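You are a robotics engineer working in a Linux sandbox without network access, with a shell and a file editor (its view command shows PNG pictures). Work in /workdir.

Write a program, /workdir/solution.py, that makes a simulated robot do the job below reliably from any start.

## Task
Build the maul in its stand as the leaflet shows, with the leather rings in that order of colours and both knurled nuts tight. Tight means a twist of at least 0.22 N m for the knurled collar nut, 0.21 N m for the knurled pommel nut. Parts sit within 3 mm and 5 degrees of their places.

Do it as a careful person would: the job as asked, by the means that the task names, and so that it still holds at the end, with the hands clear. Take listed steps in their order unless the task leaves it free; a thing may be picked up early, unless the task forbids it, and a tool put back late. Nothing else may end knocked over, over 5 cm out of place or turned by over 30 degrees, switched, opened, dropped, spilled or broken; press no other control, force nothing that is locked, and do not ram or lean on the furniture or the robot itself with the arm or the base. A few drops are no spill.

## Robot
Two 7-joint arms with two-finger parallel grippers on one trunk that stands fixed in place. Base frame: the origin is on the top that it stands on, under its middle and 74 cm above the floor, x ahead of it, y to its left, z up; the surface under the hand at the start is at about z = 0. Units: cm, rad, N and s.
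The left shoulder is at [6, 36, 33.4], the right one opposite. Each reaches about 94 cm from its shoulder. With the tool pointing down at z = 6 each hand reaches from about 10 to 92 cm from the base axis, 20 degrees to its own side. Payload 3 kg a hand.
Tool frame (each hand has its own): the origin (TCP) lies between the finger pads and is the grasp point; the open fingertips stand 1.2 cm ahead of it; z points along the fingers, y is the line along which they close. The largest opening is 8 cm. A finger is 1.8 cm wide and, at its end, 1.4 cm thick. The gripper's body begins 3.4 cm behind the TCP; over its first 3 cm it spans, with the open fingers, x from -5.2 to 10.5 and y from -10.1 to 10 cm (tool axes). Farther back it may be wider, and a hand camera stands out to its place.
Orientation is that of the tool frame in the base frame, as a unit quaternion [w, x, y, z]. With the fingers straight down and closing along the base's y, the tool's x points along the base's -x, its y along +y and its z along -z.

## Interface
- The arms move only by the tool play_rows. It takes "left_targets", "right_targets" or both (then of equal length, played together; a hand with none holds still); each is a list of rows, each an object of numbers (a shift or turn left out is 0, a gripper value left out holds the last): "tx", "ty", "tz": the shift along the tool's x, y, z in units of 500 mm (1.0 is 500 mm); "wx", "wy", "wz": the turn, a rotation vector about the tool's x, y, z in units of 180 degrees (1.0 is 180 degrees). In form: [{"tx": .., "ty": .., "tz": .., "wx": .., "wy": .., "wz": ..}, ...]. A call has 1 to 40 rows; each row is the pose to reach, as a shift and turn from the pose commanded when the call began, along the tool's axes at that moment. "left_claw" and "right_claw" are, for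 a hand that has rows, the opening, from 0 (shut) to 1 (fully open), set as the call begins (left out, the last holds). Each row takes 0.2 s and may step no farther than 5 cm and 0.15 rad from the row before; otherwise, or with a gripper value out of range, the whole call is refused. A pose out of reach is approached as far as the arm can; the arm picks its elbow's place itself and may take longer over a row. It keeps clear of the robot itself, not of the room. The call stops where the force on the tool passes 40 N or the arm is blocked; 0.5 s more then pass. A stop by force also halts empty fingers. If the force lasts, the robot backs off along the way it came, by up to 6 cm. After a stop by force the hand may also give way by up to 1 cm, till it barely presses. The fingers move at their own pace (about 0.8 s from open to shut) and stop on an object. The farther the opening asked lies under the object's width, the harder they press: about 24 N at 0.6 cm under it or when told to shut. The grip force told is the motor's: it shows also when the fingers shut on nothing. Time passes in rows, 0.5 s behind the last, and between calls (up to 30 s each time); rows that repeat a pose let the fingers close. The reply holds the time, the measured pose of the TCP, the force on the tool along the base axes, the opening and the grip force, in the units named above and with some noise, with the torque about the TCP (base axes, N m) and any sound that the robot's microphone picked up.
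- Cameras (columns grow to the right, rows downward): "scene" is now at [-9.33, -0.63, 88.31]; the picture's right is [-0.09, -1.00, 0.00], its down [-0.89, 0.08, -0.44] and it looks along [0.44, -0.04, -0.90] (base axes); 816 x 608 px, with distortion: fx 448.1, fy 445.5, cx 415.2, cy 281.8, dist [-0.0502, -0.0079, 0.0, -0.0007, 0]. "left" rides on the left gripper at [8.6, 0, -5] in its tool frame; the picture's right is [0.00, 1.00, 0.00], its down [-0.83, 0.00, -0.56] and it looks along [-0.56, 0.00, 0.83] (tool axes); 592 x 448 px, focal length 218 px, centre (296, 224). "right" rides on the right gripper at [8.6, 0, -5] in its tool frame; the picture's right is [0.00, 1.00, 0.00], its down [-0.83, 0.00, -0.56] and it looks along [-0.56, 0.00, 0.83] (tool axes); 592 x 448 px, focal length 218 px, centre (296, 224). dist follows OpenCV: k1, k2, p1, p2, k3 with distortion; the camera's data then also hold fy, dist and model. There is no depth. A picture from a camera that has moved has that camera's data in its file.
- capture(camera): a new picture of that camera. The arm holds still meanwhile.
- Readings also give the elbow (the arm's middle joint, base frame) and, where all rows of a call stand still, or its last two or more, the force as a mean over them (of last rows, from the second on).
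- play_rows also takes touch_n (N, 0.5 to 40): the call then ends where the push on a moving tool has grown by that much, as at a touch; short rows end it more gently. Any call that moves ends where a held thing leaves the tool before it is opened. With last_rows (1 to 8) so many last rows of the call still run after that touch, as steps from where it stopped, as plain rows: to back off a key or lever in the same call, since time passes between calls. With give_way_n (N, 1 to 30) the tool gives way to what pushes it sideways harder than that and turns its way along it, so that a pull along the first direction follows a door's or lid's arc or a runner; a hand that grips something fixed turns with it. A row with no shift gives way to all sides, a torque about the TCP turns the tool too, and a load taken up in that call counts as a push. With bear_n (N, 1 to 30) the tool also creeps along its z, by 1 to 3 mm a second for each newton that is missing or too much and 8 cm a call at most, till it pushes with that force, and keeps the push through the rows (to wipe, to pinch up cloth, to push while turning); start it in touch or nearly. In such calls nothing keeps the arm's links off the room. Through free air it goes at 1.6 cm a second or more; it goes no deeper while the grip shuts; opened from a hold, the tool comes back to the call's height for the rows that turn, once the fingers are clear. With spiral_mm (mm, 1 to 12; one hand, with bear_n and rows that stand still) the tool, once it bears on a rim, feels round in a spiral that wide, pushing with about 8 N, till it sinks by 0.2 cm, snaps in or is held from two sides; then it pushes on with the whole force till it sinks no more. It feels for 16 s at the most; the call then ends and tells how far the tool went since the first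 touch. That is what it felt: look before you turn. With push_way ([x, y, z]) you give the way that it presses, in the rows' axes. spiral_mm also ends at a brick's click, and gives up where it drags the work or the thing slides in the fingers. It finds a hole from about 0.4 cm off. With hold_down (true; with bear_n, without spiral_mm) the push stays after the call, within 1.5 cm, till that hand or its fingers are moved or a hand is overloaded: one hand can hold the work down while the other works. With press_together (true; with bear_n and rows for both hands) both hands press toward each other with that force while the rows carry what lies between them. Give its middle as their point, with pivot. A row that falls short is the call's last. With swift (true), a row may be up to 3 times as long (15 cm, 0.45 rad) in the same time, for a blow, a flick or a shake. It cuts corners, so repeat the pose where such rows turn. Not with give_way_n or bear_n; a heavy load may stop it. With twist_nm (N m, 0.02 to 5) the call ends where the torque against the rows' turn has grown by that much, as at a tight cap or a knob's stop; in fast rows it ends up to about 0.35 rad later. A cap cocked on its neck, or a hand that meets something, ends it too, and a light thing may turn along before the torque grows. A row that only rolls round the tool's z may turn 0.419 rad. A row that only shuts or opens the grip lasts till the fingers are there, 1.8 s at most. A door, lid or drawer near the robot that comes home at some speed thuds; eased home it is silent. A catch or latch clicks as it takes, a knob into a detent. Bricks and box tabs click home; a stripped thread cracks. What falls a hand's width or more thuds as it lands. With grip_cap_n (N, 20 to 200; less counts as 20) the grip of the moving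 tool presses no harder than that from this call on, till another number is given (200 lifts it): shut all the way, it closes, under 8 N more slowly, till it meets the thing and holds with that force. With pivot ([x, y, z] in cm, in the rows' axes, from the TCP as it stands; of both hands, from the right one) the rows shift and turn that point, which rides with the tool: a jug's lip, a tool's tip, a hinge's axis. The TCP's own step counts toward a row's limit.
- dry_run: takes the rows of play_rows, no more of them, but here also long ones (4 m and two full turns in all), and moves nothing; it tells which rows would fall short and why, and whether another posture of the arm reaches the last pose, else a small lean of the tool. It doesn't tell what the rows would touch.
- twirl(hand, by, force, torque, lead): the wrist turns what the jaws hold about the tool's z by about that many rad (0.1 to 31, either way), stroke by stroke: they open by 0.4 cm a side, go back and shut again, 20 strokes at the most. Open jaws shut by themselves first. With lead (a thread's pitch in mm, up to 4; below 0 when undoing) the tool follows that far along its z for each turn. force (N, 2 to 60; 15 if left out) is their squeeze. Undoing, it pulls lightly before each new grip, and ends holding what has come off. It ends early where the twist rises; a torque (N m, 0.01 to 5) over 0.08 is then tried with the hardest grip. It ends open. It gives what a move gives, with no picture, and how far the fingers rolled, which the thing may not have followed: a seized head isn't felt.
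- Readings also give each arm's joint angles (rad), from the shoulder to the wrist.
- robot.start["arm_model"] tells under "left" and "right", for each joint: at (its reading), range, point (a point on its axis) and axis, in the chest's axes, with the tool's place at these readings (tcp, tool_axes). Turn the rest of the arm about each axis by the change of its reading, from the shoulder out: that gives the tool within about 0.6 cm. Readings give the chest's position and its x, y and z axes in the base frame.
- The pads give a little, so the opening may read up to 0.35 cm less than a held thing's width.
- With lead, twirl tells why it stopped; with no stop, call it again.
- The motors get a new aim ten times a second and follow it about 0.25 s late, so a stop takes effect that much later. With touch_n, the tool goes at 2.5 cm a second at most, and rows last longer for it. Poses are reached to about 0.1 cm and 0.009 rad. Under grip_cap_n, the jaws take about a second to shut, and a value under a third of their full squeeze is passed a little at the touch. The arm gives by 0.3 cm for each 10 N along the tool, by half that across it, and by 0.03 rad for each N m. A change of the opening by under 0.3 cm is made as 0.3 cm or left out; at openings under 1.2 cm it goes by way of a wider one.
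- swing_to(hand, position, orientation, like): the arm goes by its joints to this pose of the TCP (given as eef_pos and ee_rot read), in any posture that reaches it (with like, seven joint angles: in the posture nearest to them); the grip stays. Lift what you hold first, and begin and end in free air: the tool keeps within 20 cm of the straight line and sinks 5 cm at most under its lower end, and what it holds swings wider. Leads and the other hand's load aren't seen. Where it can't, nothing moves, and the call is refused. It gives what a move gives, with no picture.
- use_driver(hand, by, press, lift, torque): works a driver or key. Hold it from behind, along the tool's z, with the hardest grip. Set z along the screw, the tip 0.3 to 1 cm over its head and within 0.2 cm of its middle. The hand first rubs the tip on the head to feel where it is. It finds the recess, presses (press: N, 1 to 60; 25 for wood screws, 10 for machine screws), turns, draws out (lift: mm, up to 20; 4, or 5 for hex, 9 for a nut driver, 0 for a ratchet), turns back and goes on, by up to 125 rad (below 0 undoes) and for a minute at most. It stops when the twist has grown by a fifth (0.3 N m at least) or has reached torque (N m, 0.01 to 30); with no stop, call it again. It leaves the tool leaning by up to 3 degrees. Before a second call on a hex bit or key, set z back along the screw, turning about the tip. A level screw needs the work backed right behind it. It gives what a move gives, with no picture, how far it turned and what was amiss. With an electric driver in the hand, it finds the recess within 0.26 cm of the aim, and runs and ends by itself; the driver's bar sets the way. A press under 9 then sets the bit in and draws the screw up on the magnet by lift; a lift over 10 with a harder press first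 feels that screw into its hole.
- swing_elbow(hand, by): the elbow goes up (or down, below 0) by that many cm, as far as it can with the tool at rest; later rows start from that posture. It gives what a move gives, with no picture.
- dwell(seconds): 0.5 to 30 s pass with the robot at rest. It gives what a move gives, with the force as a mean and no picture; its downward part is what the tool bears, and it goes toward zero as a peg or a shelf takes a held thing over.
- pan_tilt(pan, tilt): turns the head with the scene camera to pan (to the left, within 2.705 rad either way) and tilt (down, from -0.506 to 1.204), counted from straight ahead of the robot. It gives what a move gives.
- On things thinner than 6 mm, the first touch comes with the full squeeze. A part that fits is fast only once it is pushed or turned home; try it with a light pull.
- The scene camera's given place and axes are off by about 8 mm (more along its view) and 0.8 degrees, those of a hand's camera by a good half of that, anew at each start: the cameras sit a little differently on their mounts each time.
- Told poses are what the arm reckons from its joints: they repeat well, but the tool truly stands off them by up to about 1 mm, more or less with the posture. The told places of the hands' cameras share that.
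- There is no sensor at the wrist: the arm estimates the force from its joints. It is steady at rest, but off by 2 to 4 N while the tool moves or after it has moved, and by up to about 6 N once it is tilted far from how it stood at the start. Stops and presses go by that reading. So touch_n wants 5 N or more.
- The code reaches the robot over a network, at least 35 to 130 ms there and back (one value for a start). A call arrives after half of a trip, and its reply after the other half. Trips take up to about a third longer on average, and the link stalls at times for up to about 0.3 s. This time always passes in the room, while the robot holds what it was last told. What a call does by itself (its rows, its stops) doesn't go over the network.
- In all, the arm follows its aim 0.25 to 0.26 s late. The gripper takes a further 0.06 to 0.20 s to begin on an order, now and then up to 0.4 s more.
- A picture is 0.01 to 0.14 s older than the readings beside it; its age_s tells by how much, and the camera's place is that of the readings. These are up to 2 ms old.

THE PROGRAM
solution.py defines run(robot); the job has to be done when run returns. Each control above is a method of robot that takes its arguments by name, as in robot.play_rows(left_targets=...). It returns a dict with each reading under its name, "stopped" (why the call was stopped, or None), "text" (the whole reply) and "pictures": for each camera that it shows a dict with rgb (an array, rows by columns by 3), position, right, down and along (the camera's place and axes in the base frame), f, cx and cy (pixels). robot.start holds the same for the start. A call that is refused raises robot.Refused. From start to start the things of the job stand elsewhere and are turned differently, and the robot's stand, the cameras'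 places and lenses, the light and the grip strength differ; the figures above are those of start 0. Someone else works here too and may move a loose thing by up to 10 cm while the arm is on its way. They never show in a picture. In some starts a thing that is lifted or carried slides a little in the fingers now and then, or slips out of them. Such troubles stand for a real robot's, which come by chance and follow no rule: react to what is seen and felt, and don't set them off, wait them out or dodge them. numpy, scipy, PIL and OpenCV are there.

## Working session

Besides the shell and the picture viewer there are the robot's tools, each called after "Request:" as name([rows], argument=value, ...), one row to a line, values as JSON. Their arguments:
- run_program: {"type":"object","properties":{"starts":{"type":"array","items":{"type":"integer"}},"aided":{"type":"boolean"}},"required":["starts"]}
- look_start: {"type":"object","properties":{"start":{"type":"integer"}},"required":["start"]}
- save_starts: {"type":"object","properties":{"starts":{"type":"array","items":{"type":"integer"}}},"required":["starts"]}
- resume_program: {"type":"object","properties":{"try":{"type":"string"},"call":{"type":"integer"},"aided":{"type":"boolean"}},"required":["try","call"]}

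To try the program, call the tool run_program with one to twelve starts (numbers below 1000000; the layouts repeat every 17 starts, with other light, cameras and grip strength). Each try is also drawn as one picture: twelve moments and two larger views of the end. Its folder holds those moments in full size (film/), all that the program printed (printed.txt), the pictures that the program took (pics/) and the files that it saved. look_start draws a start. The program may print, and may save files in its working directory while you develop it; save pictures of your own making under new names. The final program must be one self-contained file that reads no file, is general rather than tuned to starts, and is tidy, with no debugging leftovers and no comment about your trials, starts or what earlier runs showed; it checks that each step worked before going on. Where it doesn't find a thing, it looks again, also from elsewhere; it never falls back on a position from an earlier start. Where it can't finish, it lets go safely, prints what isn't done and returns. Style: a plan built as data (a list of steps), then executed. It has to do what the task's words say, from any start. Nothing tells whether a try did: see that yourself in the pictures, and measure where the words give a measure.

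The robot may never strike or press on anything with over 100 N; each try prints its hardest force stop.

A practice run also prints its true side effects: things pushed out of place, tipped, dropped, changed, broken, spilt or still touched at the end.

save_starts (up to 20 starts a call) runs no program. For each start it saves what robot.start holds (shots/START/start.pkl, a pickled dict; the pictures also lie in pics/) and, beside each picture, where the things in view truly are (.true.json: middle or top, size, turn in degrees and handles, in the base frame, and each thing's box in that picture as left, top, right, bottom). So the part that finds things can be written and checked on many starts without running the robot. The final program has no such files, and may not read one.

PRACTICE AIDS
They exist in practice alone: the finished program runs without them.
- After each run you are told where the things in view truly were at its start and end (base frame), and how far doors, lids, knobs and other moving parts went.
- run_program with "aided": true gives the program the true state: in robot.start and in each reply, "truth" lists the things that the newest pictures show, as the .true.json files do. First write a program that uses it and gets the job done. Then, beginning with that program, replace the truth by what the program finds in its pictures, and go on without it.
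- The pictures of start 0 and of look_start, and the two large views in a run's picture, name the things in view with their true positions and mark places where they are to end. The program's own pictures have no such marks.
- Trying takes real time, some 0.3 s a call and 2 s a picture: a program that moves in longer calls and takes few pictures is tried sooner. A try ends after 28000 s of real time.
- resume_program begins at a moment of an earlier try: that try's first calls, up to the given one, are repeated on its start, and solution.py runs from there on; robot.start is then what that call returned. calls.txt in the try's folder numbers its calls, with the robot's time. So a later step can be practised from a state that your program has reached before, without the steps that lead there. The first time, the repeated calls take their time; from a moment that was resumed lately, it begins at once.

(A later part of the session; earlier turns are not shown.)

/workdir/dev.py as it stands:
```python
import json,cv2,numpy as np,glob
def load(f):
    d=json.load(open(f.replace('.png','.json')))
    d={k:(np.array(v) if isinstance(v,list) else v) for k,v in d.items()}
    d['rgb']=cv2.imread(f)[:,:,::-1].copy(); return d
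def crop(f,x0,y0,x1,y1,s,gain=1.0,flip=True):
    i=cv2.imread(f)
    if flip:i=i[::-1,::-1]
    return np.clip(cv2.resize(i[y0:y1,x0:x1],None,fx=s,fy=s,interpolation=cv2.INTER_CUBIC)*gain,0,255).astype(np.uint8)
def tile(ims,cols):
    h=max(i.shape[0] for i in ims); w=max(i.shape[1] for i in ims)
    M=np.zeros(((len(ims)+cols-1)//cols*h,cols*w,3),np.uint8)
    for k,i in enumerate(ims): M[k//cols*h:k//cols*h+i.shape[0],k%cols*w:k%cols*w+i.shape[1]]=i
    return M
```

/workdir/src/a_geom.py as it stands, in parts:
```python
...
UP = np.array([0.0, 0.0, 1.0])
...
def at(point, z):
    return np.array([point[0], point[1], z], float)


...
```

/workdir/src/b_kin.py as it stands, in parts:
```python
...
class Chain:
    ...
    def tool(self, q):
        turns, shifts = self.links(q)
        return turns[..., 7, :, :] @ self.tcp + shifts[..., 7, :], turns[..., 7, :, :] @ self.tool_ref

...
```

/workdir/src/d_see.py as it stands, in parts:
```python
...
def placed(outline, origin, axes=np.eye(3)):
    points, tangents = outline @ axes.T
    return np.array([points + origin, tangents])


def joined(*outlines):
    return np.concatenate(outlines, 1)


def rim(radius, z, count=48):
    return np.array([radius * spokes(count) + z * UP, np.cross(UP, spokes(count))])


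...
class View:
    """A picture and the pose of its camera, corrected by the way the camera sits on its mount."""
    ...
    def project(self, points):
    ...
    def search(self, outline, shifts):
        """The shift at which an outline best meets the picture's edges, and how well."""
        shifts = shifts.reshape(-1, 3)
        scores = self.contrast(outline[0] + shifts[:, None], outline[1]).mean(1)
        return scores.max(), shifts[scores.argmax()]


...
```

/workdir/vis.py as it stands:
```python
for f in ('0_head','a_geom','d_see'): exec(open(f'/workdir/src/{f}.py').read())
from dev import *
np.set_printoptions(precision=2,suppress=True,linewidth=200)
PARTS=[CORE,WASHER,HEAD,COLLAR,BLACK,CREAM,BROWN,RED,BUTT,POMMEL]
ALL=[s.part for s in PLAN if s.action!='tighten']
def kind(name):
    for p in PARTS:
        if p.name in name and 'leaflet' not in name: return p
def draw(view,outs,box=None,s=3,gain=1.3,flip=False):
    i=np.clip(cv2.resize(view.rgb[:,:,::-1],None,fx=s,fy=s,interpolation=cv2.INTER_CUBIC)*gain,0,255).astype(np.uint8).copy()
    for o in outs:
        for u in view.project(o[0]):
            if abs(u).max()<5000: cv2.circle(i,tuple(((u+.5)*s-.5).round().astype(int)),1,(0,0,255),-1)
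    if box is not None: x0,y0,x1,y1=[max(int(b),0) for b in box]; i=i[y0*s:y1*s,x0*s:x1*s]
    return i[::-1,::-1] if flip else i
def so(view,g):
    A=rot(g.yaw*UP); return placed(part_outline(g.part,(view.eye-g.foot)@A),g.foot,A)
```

```bash
cd /workdir && cut -c1-190 runs/040_start2/log.txt | grep -v sharpen | head -150
```

```text
#20 calibrate 5 (array([ 0.04, -0.7 ,  0.65, -0.02,  0.  , -0.01]), array([30.98,  9.61,  0.  ]))
#33 calibrate 5 (array([0.22, 0.58, 0.87, 0.  , 0.01, 0.  ]), array([30.99,  9.61,  0.  ]))
#38 calibrate 1 (array([-0.17,  0.46,  0.42, -0.  , -0.  ,  0.  ]), array([30.98,  9.61,  0.  ]))
#38 STATE done 0
#51 find_held core foot [26.73 40.1   0.23] intool [-13.06   0.04  13.19] lean [41.6  0. ] yaw 45.1 q 0.8 TRUE [26.7, 40.0, 10.2] yaw -14.0 tilt 0 z [0.0, 20.5]
#53 find_held core foot [32.15 41.55  5.94] intool [-13.05   0.07  13.22] lean [41.4 -0.1] yaw 45.2 q 0.75 TRUE [32.1, 41.4, 16.0] yaw -14.0 tilt 0 z [5.7, 26.2]
#58 101.2 play_ l [34.08, -6.9, 18.84] F [1.9, 0.2, 1.3] w 0.74 stopped in row 9 (left hand): the force on the tool changed by as much as was asked; the commanded pose now lies on the row's 
#72 find_held core foot [33.99 -6.17  0.07] intool [-0.01  0.04 18.75] lean [ 0.1 -0. ] yaw 16.4 q 0.85 TRUE [33.9, -6.4, 10.2] yaw -104.0 tilt 0 z [0.0, 20.4]
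#76 find_held core foot [30.96  9.75 11.42] intool [ 0.11  0.01 18.4 ] lean [0.2 0. ] yaw 30.2 q 0.84 TRUE [30.9, 9.4, 21.2] yaw -91.0 tilt 0 z [11.0, 31.4]
#78 find_held core foot [30.98  9.6   2.83] intool [ 0.12 -0.02 18.48] lean [0.  0.1] yaw 30.1 q 0.84 TRUE [31.0, 9.3, 12.7] yaw -91.0 tilt 0 z [2.5, 22.9]
#80 124.0 play_ l [31.03, 9.47, 20.81] F [1.4, -0.7, -1.4] w 0.76 stopped in row 5 (left hand): the force on the tool changed by as much as was asked; the commanded pose now lies on the row'
#82 find_held core foot [30.99  9.68  2.96] intool [ 0.14 -0.02 18.45] lean [0.1 0.1] yaw 30.2 q 0.8 TRUE [31.0, 9.3, 12.8] yaw -91.0 tilt 0 z [2.6, 23.0]
#84 find_held core foot [30.91  9.55  2.92] intool [ 0.14 -0.02 18.4 ] lean [0.1 0.1] yaw 30.0 q 0.84 TRUE [30.9, 9.2, 12.7] yaw -91.0 tilt 0 z [2.5, 22.9]
#86 129.2 play_ l [31.01, 9.51, 20.04] F [-0.4, -0.7, -1.5] w 0.76 stopped in row 7 (left hand): the force on the tool changed by as much as was asked; the commanded pose now lies on the row
#88 find_held core foot [31.01  9.74  2.84] intool [ 0.27 -0.01 18.4 ] lean [-0.8  0.1] yaw 29.4 q 0.82 TRUE [31.0, 9.3, 12.7] yaw -90.0 tilt 1 z [2.5, 22.9]
#90 find_held core foot [31.15  9.62  2.89] intool [ 0.29 -0.02 18.46] lean [-0.4  0.1] yaw 30.1 q 0.81 TRUE [31.1, 9.4, 12.7] yaw -90.0 tilt 0 z [2.5, 23.0]
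#92 134.4 play_ l [31.07, 9.48, 20.02] F [1.0, -0.4, 1.6] w 0.76 stopped in row 7 (left hand): the force on the tool changed by as much as was asked; the commanded pose now lies on the row's
#94 find_held core foot [30.96  9.88  2.88] intool [ 0.46  0.   18.43] lean [-2.7 -0. ] yaw 29.4 q 0.83 TRUE [31.0, 9.4, 12.7] yaw -90.0 tilt 1 z [2.5, 23.0]
#96 find_held core foot [31.06  9.39  2.8 ] intool [ 0.3  -0.03 18.57] lean [-0.8  0.1] yaw 29.8 q 0.78 TRUE [31.0, 9.5, 12.8] yaw -89.0 tilt 2 z [2.5, 23.1]
#98 139.3 play_ l [30.9, 9.57, 20.78] F [-1.1, -0.2, 0.3] w 0.76 stopped in row 6 (left hand): the force on the tool changed by as much as was asked; the commanded pose now lies on the row's
#100 find_held core foot [30.7   9.61  2.91] intool [ 0.35 -0.02 18.58] lean [-0.8  0.1] yaw 31.1 q 0.81 TRUE [30.7, 9.4, 12.9] yaw -89.0 tilt 0 z [2.6, 23.1]
#102 find_held core foot [30.99  9.86  3.03] intool [ 0.4  -0.02 18.52] lean [-1.  0.] yaw 30.1 q 0.86 TRUE [31.0, 9.5, 12.9] yaw -90.0 tilt 0 z [2.7, 23.2]
#104 144.7 play_ l [30.99, 9.61, 20.02] F [-0.6, -1.3, -0.5] w 0.76 stopped in row 7 (left hand): the force on the tool changed by as much as was asked; the commanded pose now lies on the ro
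#107 find_on_rod core [1.59 0.57] TRUE [31.0, 9.5, 11.4] yaw -90.0 tilt 0 z [1.2, 21.6]
#107 STATE done 1
#120 find_held brass washer foot [25.49 -0.06 -0.08] intool [-0.15  0.01  1.46] lean [ 1.5 -0.3] yaw 0.0 q 0.73 TRUE [25.5, -0.1, 0.4] yaw -118.0 tilt 0 z [0.0, 0.8]
#125 find_held brass washer foot [31.03  9.5  25.02] intool [-0.17  0.    1.45] lean [ 1.3 -0.4] yaw 0.3 q 0.65 TRUE [31.0, 9.5, 25.5] yaw -117.0 tilt 0 z [25.1, 25.9]
#125 find_rod_tip [0.03 0.03 0.  ] 0.88
#130 find_on_rod brass washer [2.29 0.77] TRUE [31.0, 9.5, 2.6] yaw -130.0 tilt 0 z [2.2, 3.0]
#130 STATE done 2
#148 find_held nylon head foot [30.49 21.67  0.07] intool [ 0.02 -0.06  5.09] lean [0.4 0.2] yaw -0.0 q 0.87 TRUE [30.4, 21.6, 3.0] yaw -114.0 tilt 0 z [0.0, 6.0]
#153 find_held nylon head foot [30.97  9.62 27.09] intool [ 0.06 -0.06  5.08] lean [0.3 0.2] yaw -15.3 q 0.81 TRUE [30.9, 9.6, 30.0] yaw -129.0 tilt 0 z [27.0, 33.0]
#153 find_rod_tip [ 0.05 -0.07  0.  ] 0.86
#158 find_on_rod nylon head [3.26 0.74] TRUE [31.0, 9.6, 6.0] yaw -121.0 tilt 0 z [3.0, 9.0]
#158 STATE done 3
#170 find_held collar nut foot [16.42 23.29  0.2 ] intool [ 0.12 -0.02  1.16] lean [-1.1 -0.1] yaw 0.0 q 0.8 TRUE [16.3, 23.3, 0.9] yaw 23.0 tilt 0 z [0.1, 1.7]
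#174 find_held collar nut foot [31.07  9.56 24.57] intool [ 0.11 -0.05  1.15] lean [-0.9  0. ] yaw -0.2 q 0.79 TRUE [31.0, 9.6, 25.2] yaw 23.0 tilt 0 z [24.4, 26.0]
#174 find_rod_tip [0.02 0.08 0.  ] 0.71
#179 find_on_rod collar nut [9.93 0.76] TRUE [31.0, 9.5, 10.9] yaw 23.0 tilt 0 z [10.0, 11.7]
#179 STATE done 4
#189 find_on_rod collar nut [9.91 0.73] TRUE [31.0, 9.5, 10.9] yaw 23.0 tilt 0 z [10.0, 11.7]
#192 267.6 play_ l [31.02, 9.66, 10.67] F [1.9, -2.1, 0.8] w 3.7 stopped in row 11 (left hand): the torque grew by the amount asked; the commanded pose is now the measured one
stroke 2.34 1.06 True -0.05 -0.11 -0.09 grip 34.2 [ 0.03  0.05 10.68]
stroke 0.5 0.49 False -0.09 -0.18 -0.2 grip 33.6 [ 0.04 -0.06 10.77]
stroke 0.5 0.49 False -0.16 -0.11 -0.11 grip 33.4 [-0.02 -0.06 10.71]
stroke 0.5 0.49 False -0.07 -0.34 -0.33 grip 33.5 [ 0.04 -0.08 10.75]
stroke 0.5 0.5 False -0.16 -0.31 -0.23 grip 33.9 [ 0.05 -0.05 10.68]
stroke 0.5 0.49 False -0.19 -0.17 -0.16 grip 34.2 [ 0.03 -0.05 10.69]
#216 303.7 play_ l [30.98, 9.53, 10.72] F [-1.7, -1.2, 3.5] w 3.65 stopped in row 3 (left hand): the torque grew by the amount asked; the commanded pose is now the measured one
stroke 0.5 0.15 True -0.3 -0.21 -0.18 grip 34.4 [-0.02 -0.07 10.71]
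#220 308.9 play_ l [30.99, 9.62, 10.7] F [0.0, -0.3, 1.1] w 3.72 stopped in row 5 (left hand): the torque grew by the amount asked; the commanded pose is now the measured one
stroke 0.5 0.5 True -0.24 -0.05 -0.07 grip 33.8 [ 0.01  0.01 10.7 ]
stroke 0.5 0.51 False -0.01 -0.21 -0.2 grip 33.4 [ 0.02  0.02 10.65]
stroke 0.5 0.5 False -0.19 -0.21 -0.21 grip 34.1 [ 0.03  0.01 10.67]
stroke 0.5 0.5 False -0.01 -0.17 -0.17 grip 33.6 [ 0.04 -0.03 10.68]
stroke 0.5 0.5 False -0.18 -0.12 -0.13 grip 34.2 [ 0.01 -0.   10.68]
stroke 0.5 0.51 False 0.03 -0.09 -0.18 grip 34.3 [ 0.01 -0.02 10.69]
stroke 0.5 0.5 False -0.13 -0.05 -0.04 grip 34.4 [ 0.03 -0.03 10.67]
stroke 0.5 0.5 False -0.06 -0.13 -0.1 grip 34.4 [ 0.03 -0.02 10.67]
stroke 0.5 0.5 False -0.16 -0.09 -0.08 grip 33.7 [ 0.03 -0.03 10.68]
stroke 0.5 0.5 False -0.3 -0.21 -0.22 grip 34.5 [ 0.05 -0.04 10.67]
stroke 0.5 0.51 False -0.19 -0.09 -0.07 grip 33.6 [ 0.04 -0.03 10.66]
stroke 0.5 0.5 False -0.12 -0.14 -0.12 grip 34.3 [ 0.04 -0.01 10.66]
#268 381.9 play_ l [31.04, 9.59, 10.7] F [0.1, -0.5, 1.1] w 3.74 stopped in row 5 (left hand): the torque grew by the amount asked; the commanded pose is now the measured one
stroke 0.5 0.51 True -0.3 -0.11 -0.09 grip 33.9 [ 0.05 -0.02 10.7 ]
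stroke 0.5 0.51 False -0.02 -0.05 -0.03 grip 33.8 [ 0.07  0.04 10.68]
stroke 0.5 0.51 False -0.2 -0.25 -0.24 grip 34.1 [ 0.04  0.02 10.69]
#280 399.4 play_ l [31.01, 9.63, 10.69] F [-0.8, -2.2, 2.9] w 3.74 stopped in row 4 (left hand): the torque grew by the amount asked; the commanded pose is now the measured one
stroke 0.5 0.26 True -0.41 -0.19 -0.27 grip 33.7 [ 0.02  0.04 10.69]
stroke 0.5 0.5 False -0.17 -0.17 -0.17 grip 34.0 [ 0.06  0.02 10.67]
stroke 0.5 0.49 False -0.05 -0.18 -0.2 grip 34.1 [-0.01  0.01 10.67]
stroke 0.5 0.49 False -0.3 -0.22 -0.08 grip 34.1 [ 0.04  0.02 10.68]
stroke 0.5 0.49 False 0.0 -0.31 -0.22 grip 34.0 [ 0.03  0.04 10.65]
stroke 0.5 0.49 False -0.11 -0.16 -0.18 grip 33.9 [ 0.05 -0.   10.66]
#304 434.0 play_ l [31.04, 9.61, 10.67] F [0.6, 0.5, 3.2] w 3.7 stopped in row 5 (left hand): the torque grew by the amount asked; the commanded pose is now the measured one
stroke 0.5 0.5 True -0.2 0.0 0.02 grip 33.9 [ 0.06 -0.   10.67]
stroke 0.5 0.5 False -0.02 -0.29 -0.28 grip 33.7 [ 0.04  0.03 10.68]
stroke 0.5 0.5 False -0.1 -0.1 -0.13 grip 33.7 [ 0.07 -0.   10.67]
stroke 0.5 0.5 False -0.09 -0.11 -0.1 grip 34.8 [ 0.02  0.01 10.69]
stroke 0.5 0.5 False -0.17 -0.25 -0.29 grip 33.6 [ 0.03  0.04 10.71]
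stroke 0.5 0.5 False -0.23 -0.15 -0.11 grip 33.8 [ 0.02  0.04 10.67]
stroke 0.5 0.5 False -0.1 -0.06 -0.06 grip 34.3 [ 0.05  0.01 10.7 ]
stroke 0.5 0.5 False -0.27 -0.33 -0.31 grip 33.8 [ 0.03  0.02 10.71]
stroke 0.5 0.5 False -0.12 -0.13 -0.14 grip 34.0 [ 0.06  0.01 10.64]
stroke 0.5 0.5 False -0.16 -0.3 -0.29 grip 34.2 [ 0.05 -0.01 10.7 ]
#344 492.3 play_ l [30.99, 9.58, 10.67] F [-1.9, -1.0, 2.2] w 3.74 stopped in row 4 (left hand): the torque grew by the amount asked; the commanded pose is now the measured one
stroke 0.5 0.21 True -0.49 -0.02 -0.07 grip 34.1 [ 0.01  0.01 10.67]
stroke 0.5 0.5 False -0.31 -0.2 -0.19 grip 34.0 [ 0.08  0.08 10.69]
stroke 0.5 0.49 False -0.06 -0.15 -0.14 grip 34.0 [ 0.07  0.09 10.7 ]
stroke 0.5 0.49 False -0.26 -0.16 -0.19 grip 33.8 [ 0.06  0.07 10.7 ]
stroke 0.5 0.49 False -0.15 -0.18 -0.2 grip 34.3 [ 0.06  0.07 10.7 ]
#364 520.1 play_ l [31.03, 9.69, 10.71] F [1.4, -2.1, 4.2] w 3.72 stopped in row 5 (left hand): the torque grew by the amount asked; the commanded pose is now the measured one
stroke 0.5 0.43 True -0.38 -0.25 -0.27 grip 34.3 [ 0.04  0.09 10.7 ]
#368 526.2 play_ l [30.99, 9.58, 10.65] F [0.7, -0.4, 1.0] w 3.74 stopped in row 5 (left hand): the torque grew by the amount asked; the commanded pose is now the measured one
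stroke 0.5 0.49 True -0.25 -0.02 0.0 grip 33.8 [ 0.   -0.03 10.64]
stroke 0.5 0.49 False -0.09 -0.02 -0.04 grip 33.6 [ 0.01  0.03 10.67]
stroke 0.5 0.49 False -0.08 -0.11 -0.1 grip 33.8 [ 0.03  0.04 10.69]
stroke 0.5 0.49 False -0.13 -0.04 -0.08 grip 33.4 [ 0.05  0.03 10.66]
stroke 0.5 0.48 False -0.16 -0.21 -0.22 grip 34.1 [ 0.04  0.03 10.68]
stroke 0.5 0.49 False -0.14 -0.26 -0.28 grip 34.5 [ 0.05  0.04 10.65]
stroke 0.5 0.49 False 0.06 -0.19 -0.22 grip 34.4 [ 0.01  0.05 10.66]
#396 567.9 play_ l [30.98, 9.65, 10.69] F [0.7, -2.4, 2.8] w 3.69 stopped in row 4 (left hand): the torque grew by the amount asked; the commanded pose is now the measured one
stroke 0.5 0.29 True -0.36 -0.2 -0.21 grip 34.2 [-0.01  0.05 10.69]
stroke 0.5 0.5 False -0.08 -0.07 -0.08 grip 33.8 [ 0.02 -0.02 10.68]
stroke 0.5 0.5 False -0.07 -0.18 -0.17 grip 33.9 [ 0.02  0.03 10.68]
#408 585.1 play_ l [30.98, 9.64, 10.7] F [-0.2, -1.0, 3.3] w 3.74 stopped in row 4 (left hand): the torque grew by the amount asked; the commanded pose is now the measured one
stroke 0.5 0.23 True -0.43 -0.11 -0.1 grip 33.8 [-0.01  0.04 10.69]
stroke 0.5 0.5 False -0.19 -0.03 -0.03 grip 34.0 [ 0.05  0.04 10.67]
stroke 0.5 0.5 False -0.23 -0.19 -0.19 grip 33.3 [ 0.03  0.04 10.67]
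#420 601.8 play_ l [31.04, 9.61, 10.67] F [0.2, -2.1, 3.2] w 3.67 stopped in row 5 (left hand): the torque grew by the amount asked; the commanded pose is now the measured one
stroke 0.5 0.47 True -0.18 -0.15 -0.13 grip 34.0 [ 0.06  0.01 10.67]
#424 607.7 play_ l [31.02, 9.64, 10.7] F [-0.1, -1.2, 1.9] w 3.69 stopped in row 5 (left hand): the torque grew by the amount asked; the commanded pose is now the measured one
stroke 0.5 0.5 True -0.28 -0.01 -0.03 grip 33.7 [ 0.04  0.03 10.7 ]
stroke 0.5 0.5 False -0.21 -0.26 -0.26 grip 34.0 [ 0.06  0.03 10.67]
stroke 0.5 0.5 False -0.28 -0.35 -0.36 grip 33.9 [ 0.06 -0.01 10.68]
stroke 0.5 0.5 False 0.0 0.0 0.01 grip 33.6 [ 0.05  0.04 10.68]
#440 631.2 play_ l [31.04, 9.63, 10.74] F [0.1, -2.0, 1.9] w 3.72 stopped in row 5 (left hand): the torque grew by the amount asked; the commanded pose is now the measured one
stroke 0.5 0.5 True -0.23 -0.09 -0.1 grip 34.2 [ 0.06  0.02 10.74]
stroke 0.5 0.5 False -0.13 -0.15 -0.14 grip 34.1 [ 0.04  0.03 10.68]
stroke 0.5 0.51 False -0.08 -0.09 -0.12 grip 33.6 [ 0.07  0.01 10.71]
stroke 0.5 0.5 False -0.14 -0.07 -0.06 grip 34.1 [ 0.02  0.04 10.69]
stroke 0.5 0.5 False 0.04 -0.03 -0.03 grip 34.2 [ 0.04  0.05 10.72]
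stroke 0.5 0.5 False -0.04 -0.26 -0.27 grip 34.6 [ 0.    0.05 10.71]
#464 666.9 play_ l [30.98, 9.64, 10.67] F [-1.8, -2.9, 2.7] w 3.72 stopped in row 5 (left hand): the torque grew by the amount asked; the commanded pose is now the measured one
stroke 0.5 0.5 True -0.34 -0.16 -0.15 grip 33.0 [ 0.    0.03 10.67]
stroke 0.5 0.5 False -0.19 -0.26 -0.27 grip 33.8 [ 0.03  0.03 10.7 ]
stroke 0.5 0.5 False -0.23 -0.2 -0.19 grip 33.5 [ 0.08 -0.   10.74]
stroke 0.5 0.5 False -0.14 -0.19 -0.25 grip 33.1 [ 0.04  0.08 10.71]
stroke 0.5 0.5 False -0.3 -0.1 -0.11 grip 33.2 [ 0.02  0.02 10.71]
stroke 0.5 0.5 False -0.32 -0.28 -0.3 grip 33.3 [ 0.06  0.03 10.74]
stroke 0.5 0.5 False -0.02 -0.17 -0.17 grip 34.2 [ 0.07  0.03 10.67]
stroke 0.5 0.51 False -0.1 -0.24 -0.25 grip 33.6 [ 0.05  0.01 10.74]
stroke 0.5 0.5 False -0.28 -0.24 -0.2 grip 33.8 [ 0.03  0.05 10.7 ]
#500 722.2 play_ l [31.01, 9.65, 10.7] F [-0.8, -2.2, 2.6] w 3.67 stopped in row 5 (left hand): the torque grew by the amount asked; the commanded pose is now the measured one
stroke 0.5 0.41 True -0.14 -0.16 -0.07 grip 33.8 [ 0.02  0.06 10.7 ]
#504 727.8 play_ l [30.99, 9.56, 10.68] F [-1.8, -2.0, 3.1] w 3.72 stopped in row 3 (left hand): the torque grew by the amount asked; the commanded pose is now the measured one
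stroke 0.5 0.08 True -0.19 0.0 0.02 grip 34.1 [ 0.01 -0.05 10.67]
#508 733.1 play_ l [30.98, 9.64, 10.65] F [-1.3, 1.3, 1.0] w 3.65 stopped in row 4 (left hand): the torque grew by the amount asked; the commanded pose is now the measured one
stroke 0.5 0.4 True 0.01 0.18 0.19 grip 30.7 [ 0.    0.03 10.65]
stroke 0.35 0.34 False -0.39 -0.08 -0.29 grip 31.3 [ 0.24  0.07 10.79]
#516 find_on_rod collar nut [8.83 0.71] TRUE [31.0, 9.5, 9.8] yaw 9.0 tilt 0 z [9.0, 10.6]
#519 STATE done 5
#532 find_held black leather ring foot [ 29.04 -29.57  -0.12] intool [-0.15 -0.01  1.52] lean [0.6 0.6] yaw 0.0 q 0.76 TRUE [29.1, -29.6, 0.5] yaw 63.0 tilt 0 z [0.0, 1.0]
#536 find_held black leather ring foot [31.03  9.42 23.85] intool [-0.17 -0.    1.54] lean [1.7 0.1] yaw 75.0 q 0.68 TRUE [31.0, 9.5, 24.5] yaw 138.0 tilt 0 z [24.0, 25.0]
#536 find_rod_tip [0.06 0.1  0.  ] 0.88
#538 769.5 play_ l [30.98, 9.9, 23.03] F [1.1, -1.0, 0.7] w 3.04 stopped in row 7 (left hand): the force on the tool changed by as much as was asked; the commanded pose now lies on the row's
#540 find_held black leather ring foot [30.95  9.45 23.88] intool [-0.19 -0.01  1.5 ] lean [ 2.  -0.2] yaw 75.0 q 0.62 TRUE [30.9, 9.5, 24.5] yaw 138.0 tilt 0 z [24.0, 25.0]
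#540 find_rod_tip [0.04 0.08 0.  ] 0.88
#545 find_on_rod black leather ring [10.53  0.73] TRUE [31.0, 9.5, 11.1] yaw 136.0 tilt 0 z [10.6, 11.6]
#545 STATE done 6
```

```bash
cd /workdir && cut -c1-170 runs/040_start2/log.txt | grep -v sharpen | sed -n '151,200p'; grep -n "calibrate\|core" runs/040_start1/log.txt | cut -c1-170; grep -n capture runs/040_start1/calls.txt | awk '{print $1}' | cut -d: -f2 | tr '\n' ' '; ls runs/040_start1/pics/*.png | xargs -n1 basename | tr '\n' ' '; stat -c '%y %n' runs/040_start*/film.png runs/040_start*/log.txt
```

```text
#564 find_held cream leather ring foot [22.58  7.22 -0.04] intool [-0.08 -0.07  1.41] lean [1.4 0.4] yaw -0.0 q 0.77 TRUE [22.4, 7.1, 0.5] yaw 166.0 tilt 0 z [0.0, 1.0]
#569 find_held cream leather ring foot [31.11  9.56 24.  ] intool [-0.06 -0.09  1.37] lean [-1.2  0.2] yaw -15.3 q 0.65 TRUE [30.9, 9.5, 24.5] yaw 151.0 tilt 0 z [24.0, 2
#569 find_rod_tip [ 0.17 -0.11  0.  ] 0.71
#574 find_on_rod cream leather ring [11.88  0.64] TRUE [31.0, 9.5, 12.1] yaw 151.0 tilt 0 z [11.6, 12.6]
#574 STATE done 7
#594 find_held brown leather ring foot [39.33 13.06 -0.16] intool [-0.44 -0.01  1.54] lean [ 2.3 -0.1] yaw -0.0 q 0.79 TRUE [39.5, 13.2, 0.5] yaw -127.0 tilt 0 z [0.0, 1.
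#599 find_held brown leather ring foot [30.74  9.62 23.94] intool [-0.28 -0.03  1.47] lean [ 0.3 -0.1] yaw -30.1 q 0.72 TRUE [30.8, 9.6, 24.5] yaw -157.0 tilt 0 z [24.0, 
#599 find_rod_tip [ 0.15 -0.01  0.  ] 0.69
#604 find_on_rod brown leather ring [13.42  0.73] TRUE [31.0, 9.6, 13.1] yaw -158.0 tilt 0 z [12.6, 13.6]
the brown leather ring is not seen in its place; trying again
#617 find_held brown leather ring foot [ 12.04 -13.66  -0.06] intool [-0.1  -0.01  1.4 ] lean [-0.1 -0.2] yaw -0.0 q 0.72 TRUE [12.0, -13.7, 0.5] yaw 45.0 tilt 0 z [0.0, 
#622 find_held brown leather ring foot [30.92  9.59 23.57] intool [-0.1  0.   1.8] lean [0.1 0.1] yaw 89.9 q 0.67 TRUE [30.9, 9.5, 24.2] yaw 135.0 tilt 0 z [23.7, 24.7]
#622 find_rod_tip [0.16 0.05 0.  ] 0.79
#627 find_on_rod brown leather ring [13.43  0.63] TRUE [31.0, 9.5, 13.1] yaw -158.0 tilt 0 z [12.6, 13.6]
the brown leather ring is not seen in its place; trying again
#639 find_held brown leather ring foot [ 43.18 -15.43  -0.17] intool [-0.34  0.01  1.52] lean [ 1.8 -0.4] yaw 0.0 q 0.75 TRUE [43.1, -15.3, 0.5] yaw 157.0 tilt 0 z [0.0, 
#643 find_held brown leather ring foot [31.02  9.42 23.94] intool [-0.15  0.05  1.41] lean [-0.5 -0.2] yaw 0.1 q 0.7 TRUE [31.0, 9.4, 24.5] yaw 157.0 tilt 0 z [24.0, 25.0
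#643 find_rod_tip [0.08 0.07 0.  ] 0.86
#648 find_on_rod brown leather ring [10.2  0.6] TRUE [31.0, 9.5, 13.1] yaw -157.0 tilt 0 z [12.6, 13.6]
the brown leather ring is not seen in its place; trying again
the brown leather ring is not where it was seen; trying again
no brown leather ring is to be seen; trying again
no brown leather ring is to be seen; trying again
Stopped: the brown leather ring could not be mounted. Not done: thread brown leather ring, thread brown leather ring, thread red leather ring, thread brown leather ring, 
1:#19 calibrate 5 (array([-0.14,  0.15, -0.33, -0.01,  0.01, -0.01]), array([35.86,  4.62,  0.  ]))
2:#33 calibrate 5 (array([-0.45,  0.24, -1.18,  0.  ,  0.  , -0.  ]), array([35.95,  4.48,  0.  ]))
3:#38 calibrate 1 (array([-0.1 ,  0.31, -2.13, -0.  ,  0.  ,  0.  ]), array([35.86,  4.62,  0.  ]))
5:#43 sharpen core [59.75 31.43  0.  ] 46.8 0.67 TRUE [59.9, 31.3, 10.2] yaw -16.0 tilt 0 z [0.0, 20.4]
6:#46 sharpen core [59.84 31.41  0.  ] 44.0 0.64 TRUE [59.9, 31.3, 10.2] yaw -16.0 tilt 0 z [0.0, 20.4]
7:#51 find_held core foot [59.84 31.42 -0.05] intool [-0.08  0.03 18.84] lean [-0.1  0.4] yaw 43.8 q 0.79 TRUE [59.9, 31.3, 10.2] yaw -16.0 tilt 0 z [0.0, 20.5]
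8:#56 find_held core foot [35.85  4.58 11.19] intool [ 0.03  0.03 18.59] lean [0.3 0.3] yaw 30.0 q 0.78 TRUE [35.9, 4.4, 21.2] yaw -30.0 tilt 0 z [11.0, 31.5]
9:#58 find_held core foot [35.88  4.77  2.9 ] intool [ 0.02 -0.04 18.58] lean [0.6 0.4] yaw 29.9 q 0.78 TRUE [36.0, 4.5, 12.9] yaw -30.0 tilt 1 z [2.6, 23.1]
11:#63 find_on_rod core [1.58 0.63] TRUE [36.0, 4.5, 11.4] yaw -30.0 tilt 0 z [1.2, 21.6]
7 11 13 15 17 19 25 27 29 31 33 38 43 46 51 56 58 63 73 76 81 85 90 94 97 102 106 111 115 118 123 128 133 138 205 224 237 240 245 249 254 264 267 272 277 281 285 289 293 298 303 304 000_left.png 000_right.png 000_scene.png 009_scene.png 014_left.png 017_left.png 020_left.png 022_left.png 024_left.png 033_right.png 035_right.png 038_right.png 041_right.png 043_right.png 049_scene.png 056_left.png 059_left.png 065_left.png 071_left.png 073_left.png 079_left.png 092_right.png 095_right.png 101_right.png 105_right.png 111_right.png 116_right.png 119_right.png 125_right.png 129_right.png 135_right.png 139_right.png 142_right.png 148_right.png 154_right.png 159_right.png 165_right.png 244_right.png 264_right.png 278_left.png 281_left.png 286_left.png 290_left.png 296_left.png 306_right.png 309_right.png 315_right.png 320_right.png 324_right.png 328_right.png 332_right.png 336_right.png 342_right.png 347_scene.png 348_scene.png 1970-01-01 00:00:00.000000000 +0000 runs/040_start1/film.png
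1970-01-01 00:00:00.000000000 +0000 runs/040_start2/film.png
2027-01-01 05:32:55.428154248 +0000 runs/040_start1/log.txt
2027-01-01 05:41:43.548176523 +0000 runs/040_start2/log.txt
```

```bash
cd /workdir && stat -c '%y %w %n' runs/040_start*/state_*.pkl runs/040_start*/log.txt | cut -c12-19,47-56,72-200; ls -la --time-style=full-iso runs/040_start2 | head -20; nproc; uptime
```

```text
05:24:39 05:24:39. runs/040_start1/state_111.pkl
05:25:07 05:25:07. runs/040_start1/state_133.pkl
05:31:26 05:31:26. runs/040_start1/state_227.pkl
05:22:43 05:22:43. runs/040_start1/state_38.pkl
05:23:21 05:23:21. runs/040_start1/state_63.pkl
05:24:03 05:24:03. runs/040_start1/state_90.pkl
05:24:19 05:24:19. runs/040_start2/state_107.pkl
05:24:47 05:24:47. runs/040_start2/state_130.pkl
05:25:29 05:25:29. runs/040_start2/state_158.pkl
05:25:54 05:25:54. runs/040_start2/state_179.pkl
05:22:43 05:22:43. runs/040_start2/state_38.pkl
05:37:30 05:37:30. runs/040_start2/state_519.pkl
05:38:01 05:38:01. runs/040_start2/state_545.pkl
05:38:34 05:38:34. runs/040_start2/state_574.pkl
05:32:55 05:21:43. runs/040_start1/log.txt
05:41:43 05:21:43. runs/040_start2/log.txt
total 1352
drwxr-xr-x  4 agent agent    4096 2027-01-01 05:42:11.344177696 +0000 .
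drwxr-xr-x 43 agent agent    4096 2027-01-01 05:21:43.236125896 +0000 ..
-rw-r--r--  1 agent agent   15711 1970-01-01 00:00:00.000000000 +0000 calls.txt
drwxr-xr-x  2 agent agent    4096 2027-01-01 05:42:11.264177692 +0000 film
-rw-r--r--  1 agent agent 1179353 1970-01-01 00:00:00.000000000 +0000 film.png
-rw-r--r--  1 agent agent   20132 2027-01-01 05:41:43.548176523 +0000 log.txt
drwxr-xr-x  2 agent agent   12288 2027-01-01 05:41:50.972451601 +0000 pics
-rw-r--r--  1 agent agent     708 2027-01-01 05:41:50.988176837 +0000 printed.txt
-rw-r--r--  1 agent agent   66818 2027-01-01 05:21:43.244503977 +0000 solution.py
-rw-r--r--  1 agent agent    6412 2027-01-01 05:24:19.638021158 +0000 state_107.pkl
-rw-r--r--  1 agent agent    6381 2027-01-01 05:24:47.568817646 +0000 state_130.pkl
-rw-r--r--  1 agent agent    6285 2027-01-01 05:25:29.739980689 +0000 state_158.pkl
-rw-r--r--  1 agent agent    6189 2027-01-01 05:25:54.129609694 +0000 state_179.pkl
-rw-r--r--  1 agent agent    6347 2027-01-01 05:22:43.852616457 +0000 state_38.pkl
-rw-r--r--  1 agent agent    6189 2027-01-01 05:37:30.773025242 +0000 state_519.pkl
-rw-r--r--  1 agent agent    6104 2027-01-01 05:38:01.668156430 +0000 state_545.pkl
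-rw-r--r--  1 agent agent    6019 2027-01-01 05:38:34.792343502 +0000 state_574.pkl
2
 05:50:58 up  5:16,  0 users,  load average: 0.00, 0.01, 0.00
```

```bash
cd /workdir && python3 -c "
from vis import *
d='runs/040_start1/pics/'
ims=[crop(d+f+'.png',176,90,416,270,3,1.3) for f in ('286_left','290_left','296_left','315_right','320_right','342_right')]
cv2.imwrite('v/a.png',tile(ims,3))
"
```

```text
(no output)
```

View /workdir/v/a.png

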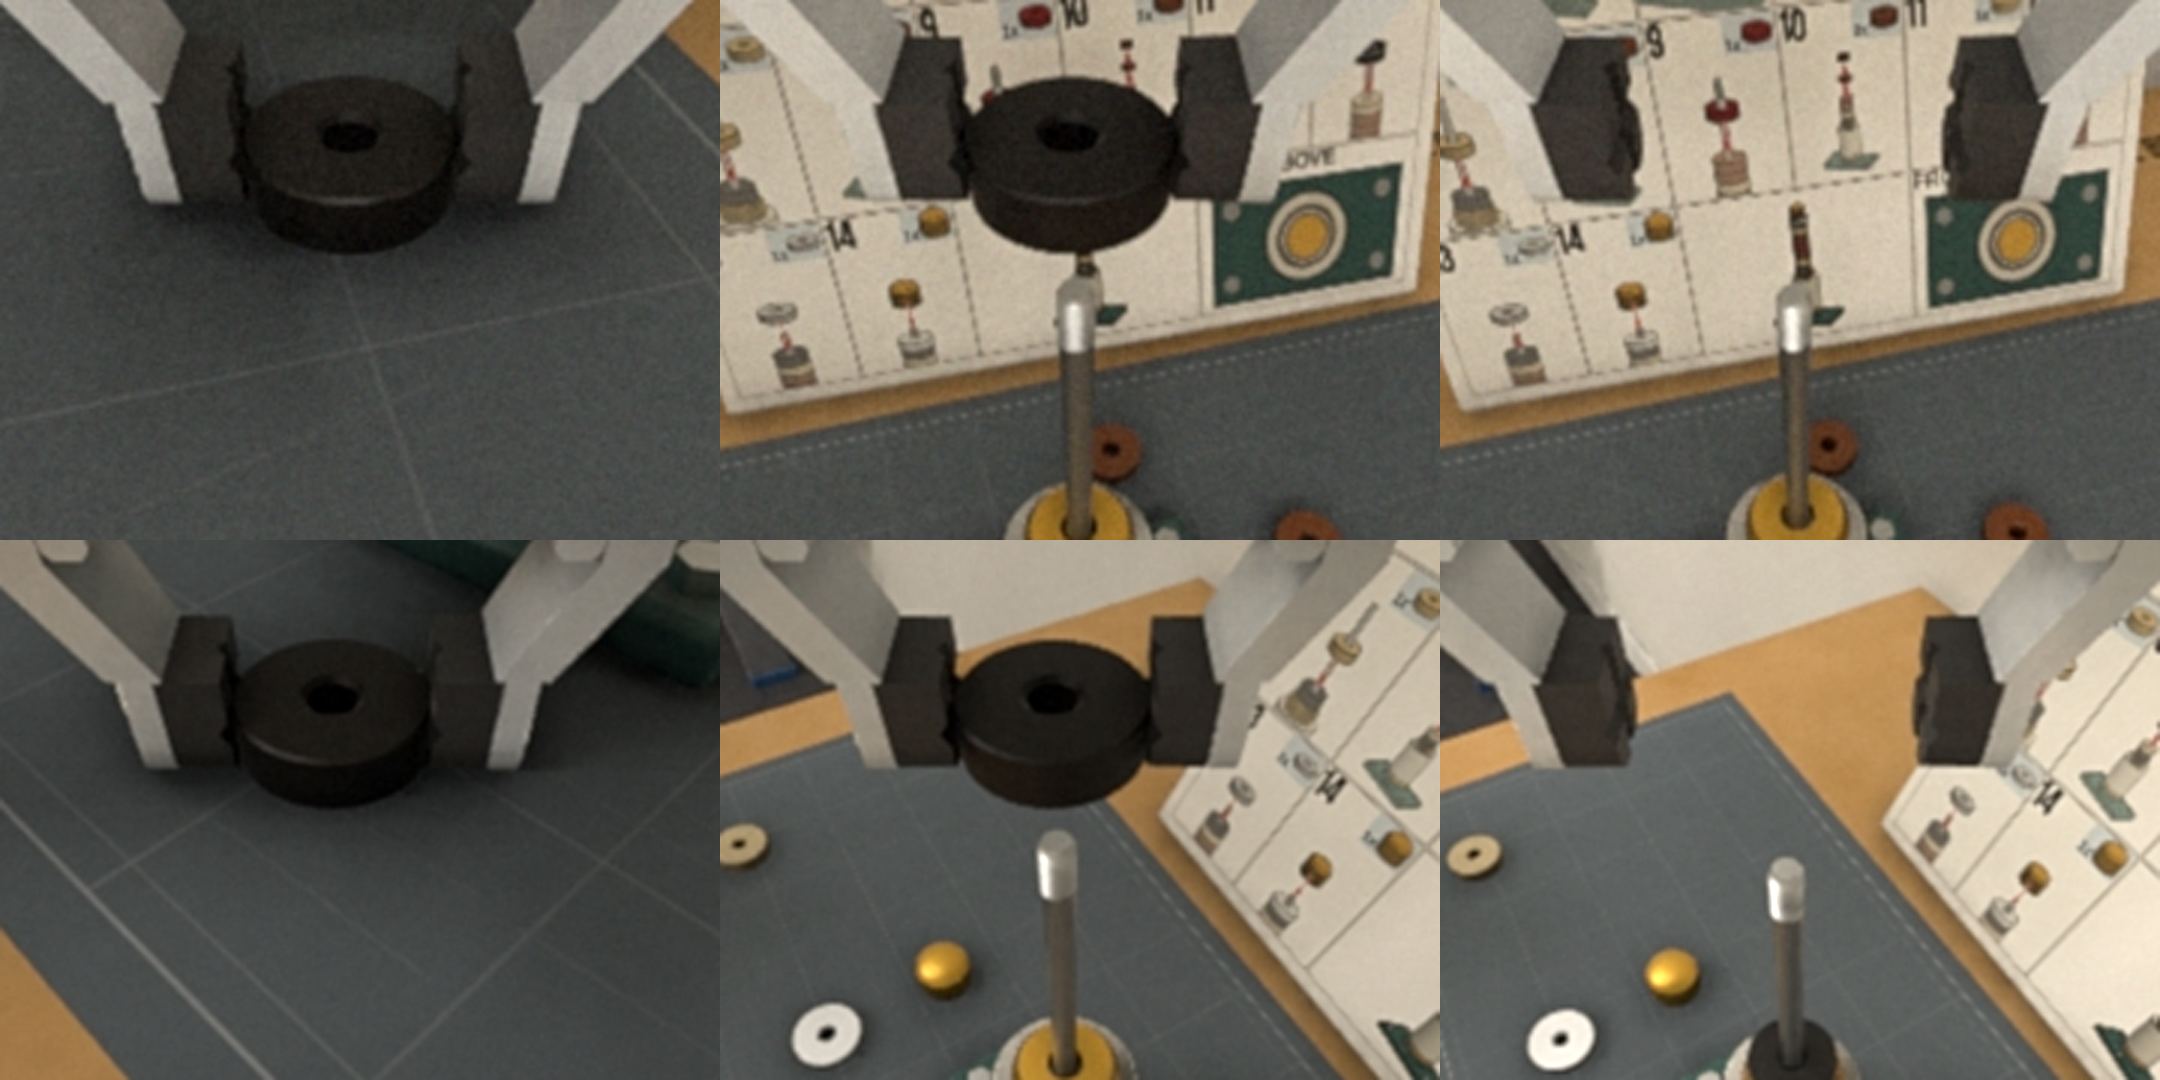

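```bash
cd /workdir
cat > rp.py <<'E'
"""replay helper: pictures of a run by call number, with calibrated mounts"""
from vis import *
import pickle,os,re
class Run:
    def __init__(s,name):
        s.d=f'/workdir/runs/{name}/'
        st=sorted(glob.glob(s.d+'state_*.pkl'),key=lambda f:int(re.findall(r'state_(\d+)',f)[0]))
        s.state=pickle.load(open(st[0],'rb'))
        caps=[int(l.split()[0]) for l in open(s.d+'calls.txt') if 'capture' in l]
        pics=sorted((f for f in glob.glob(s.d+'pics/*.png') if not os.path.basename(f).startswith('000')),key=lambda f:int(os.path.basename(f).split('_')[0]))
        s.pic=dict(zip(caps[-len(pics):],pics)); s.log=open(s.d+'log.txt').read().split('\n')
    def view(s,n):
        f=s.pic[n]; k=0 if 'left' in f else 1
        v=View(load(f),s.state['scene_mount'] if 'scene' in f else s.state['arms'][k][0]); v.axis=s.state['arms'][k][1]; v.hand='LR'[k]
        eye,A=v.given; C=np.array([[0,1,0],[-0.829,0,-0.559],[-0.559,0,0.829]]).T
        v.tool=A@C.T; v.tcp=eye-v.tool@[8.6,0,-5]
        return v
    def lines(s,key):
        for l in s.log:
            m=re.match(r'#(\d+) '+key+r' ?(.*)',l)
            if m: yield int(m[1]),m[2]
def truth(l):
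    m=re.search(r'TRUE \[(.*?)\] yaw (\S+) tilt (\S+) z \[(.*?)\]',l)
    return (np.array(eval(m[1])),float(m[2]),float(m[3]),eval(m[4])) if m else None
def kindof(l): return next(p for p in PARTS if l.startswith(p.name))
def zoom(v,outs,centre,half=40,s=6,gain=1.3):
    c=v.project(centre); return draw(v,outs,(c[0]-half,c[1]-half,c[0]+half,c[1]+half),s,gain,True)
E
python3 - <<'E'
from rp import *
ims=[]
for name in ('040_start1','040_start2'):
    r=Run(name)
    for n,l in list(r.lines('find_rod_tip'))[:12:2]:
        v=r.view(n); ax=v.axis
        o=placed(joined(rim(0.36,21.6,12),rim(0.385,20.4,12)),ax)
        ims.append(zoom(v,[o],at(ax,20.8),28,6))
    for n,l in list(r.lines('find_held core'))[-3:]:
        v=r.view(n); ims.append(zoom(v,[placed(joined(rim(0.36,1.6,12),rim(0.385,0.4,12)),v.tcp)],v.tcp+0.5*UP,28,6))
cv2.imwrite('v/a.png',tile(ims,6))
E
```

```text
(no output)
```

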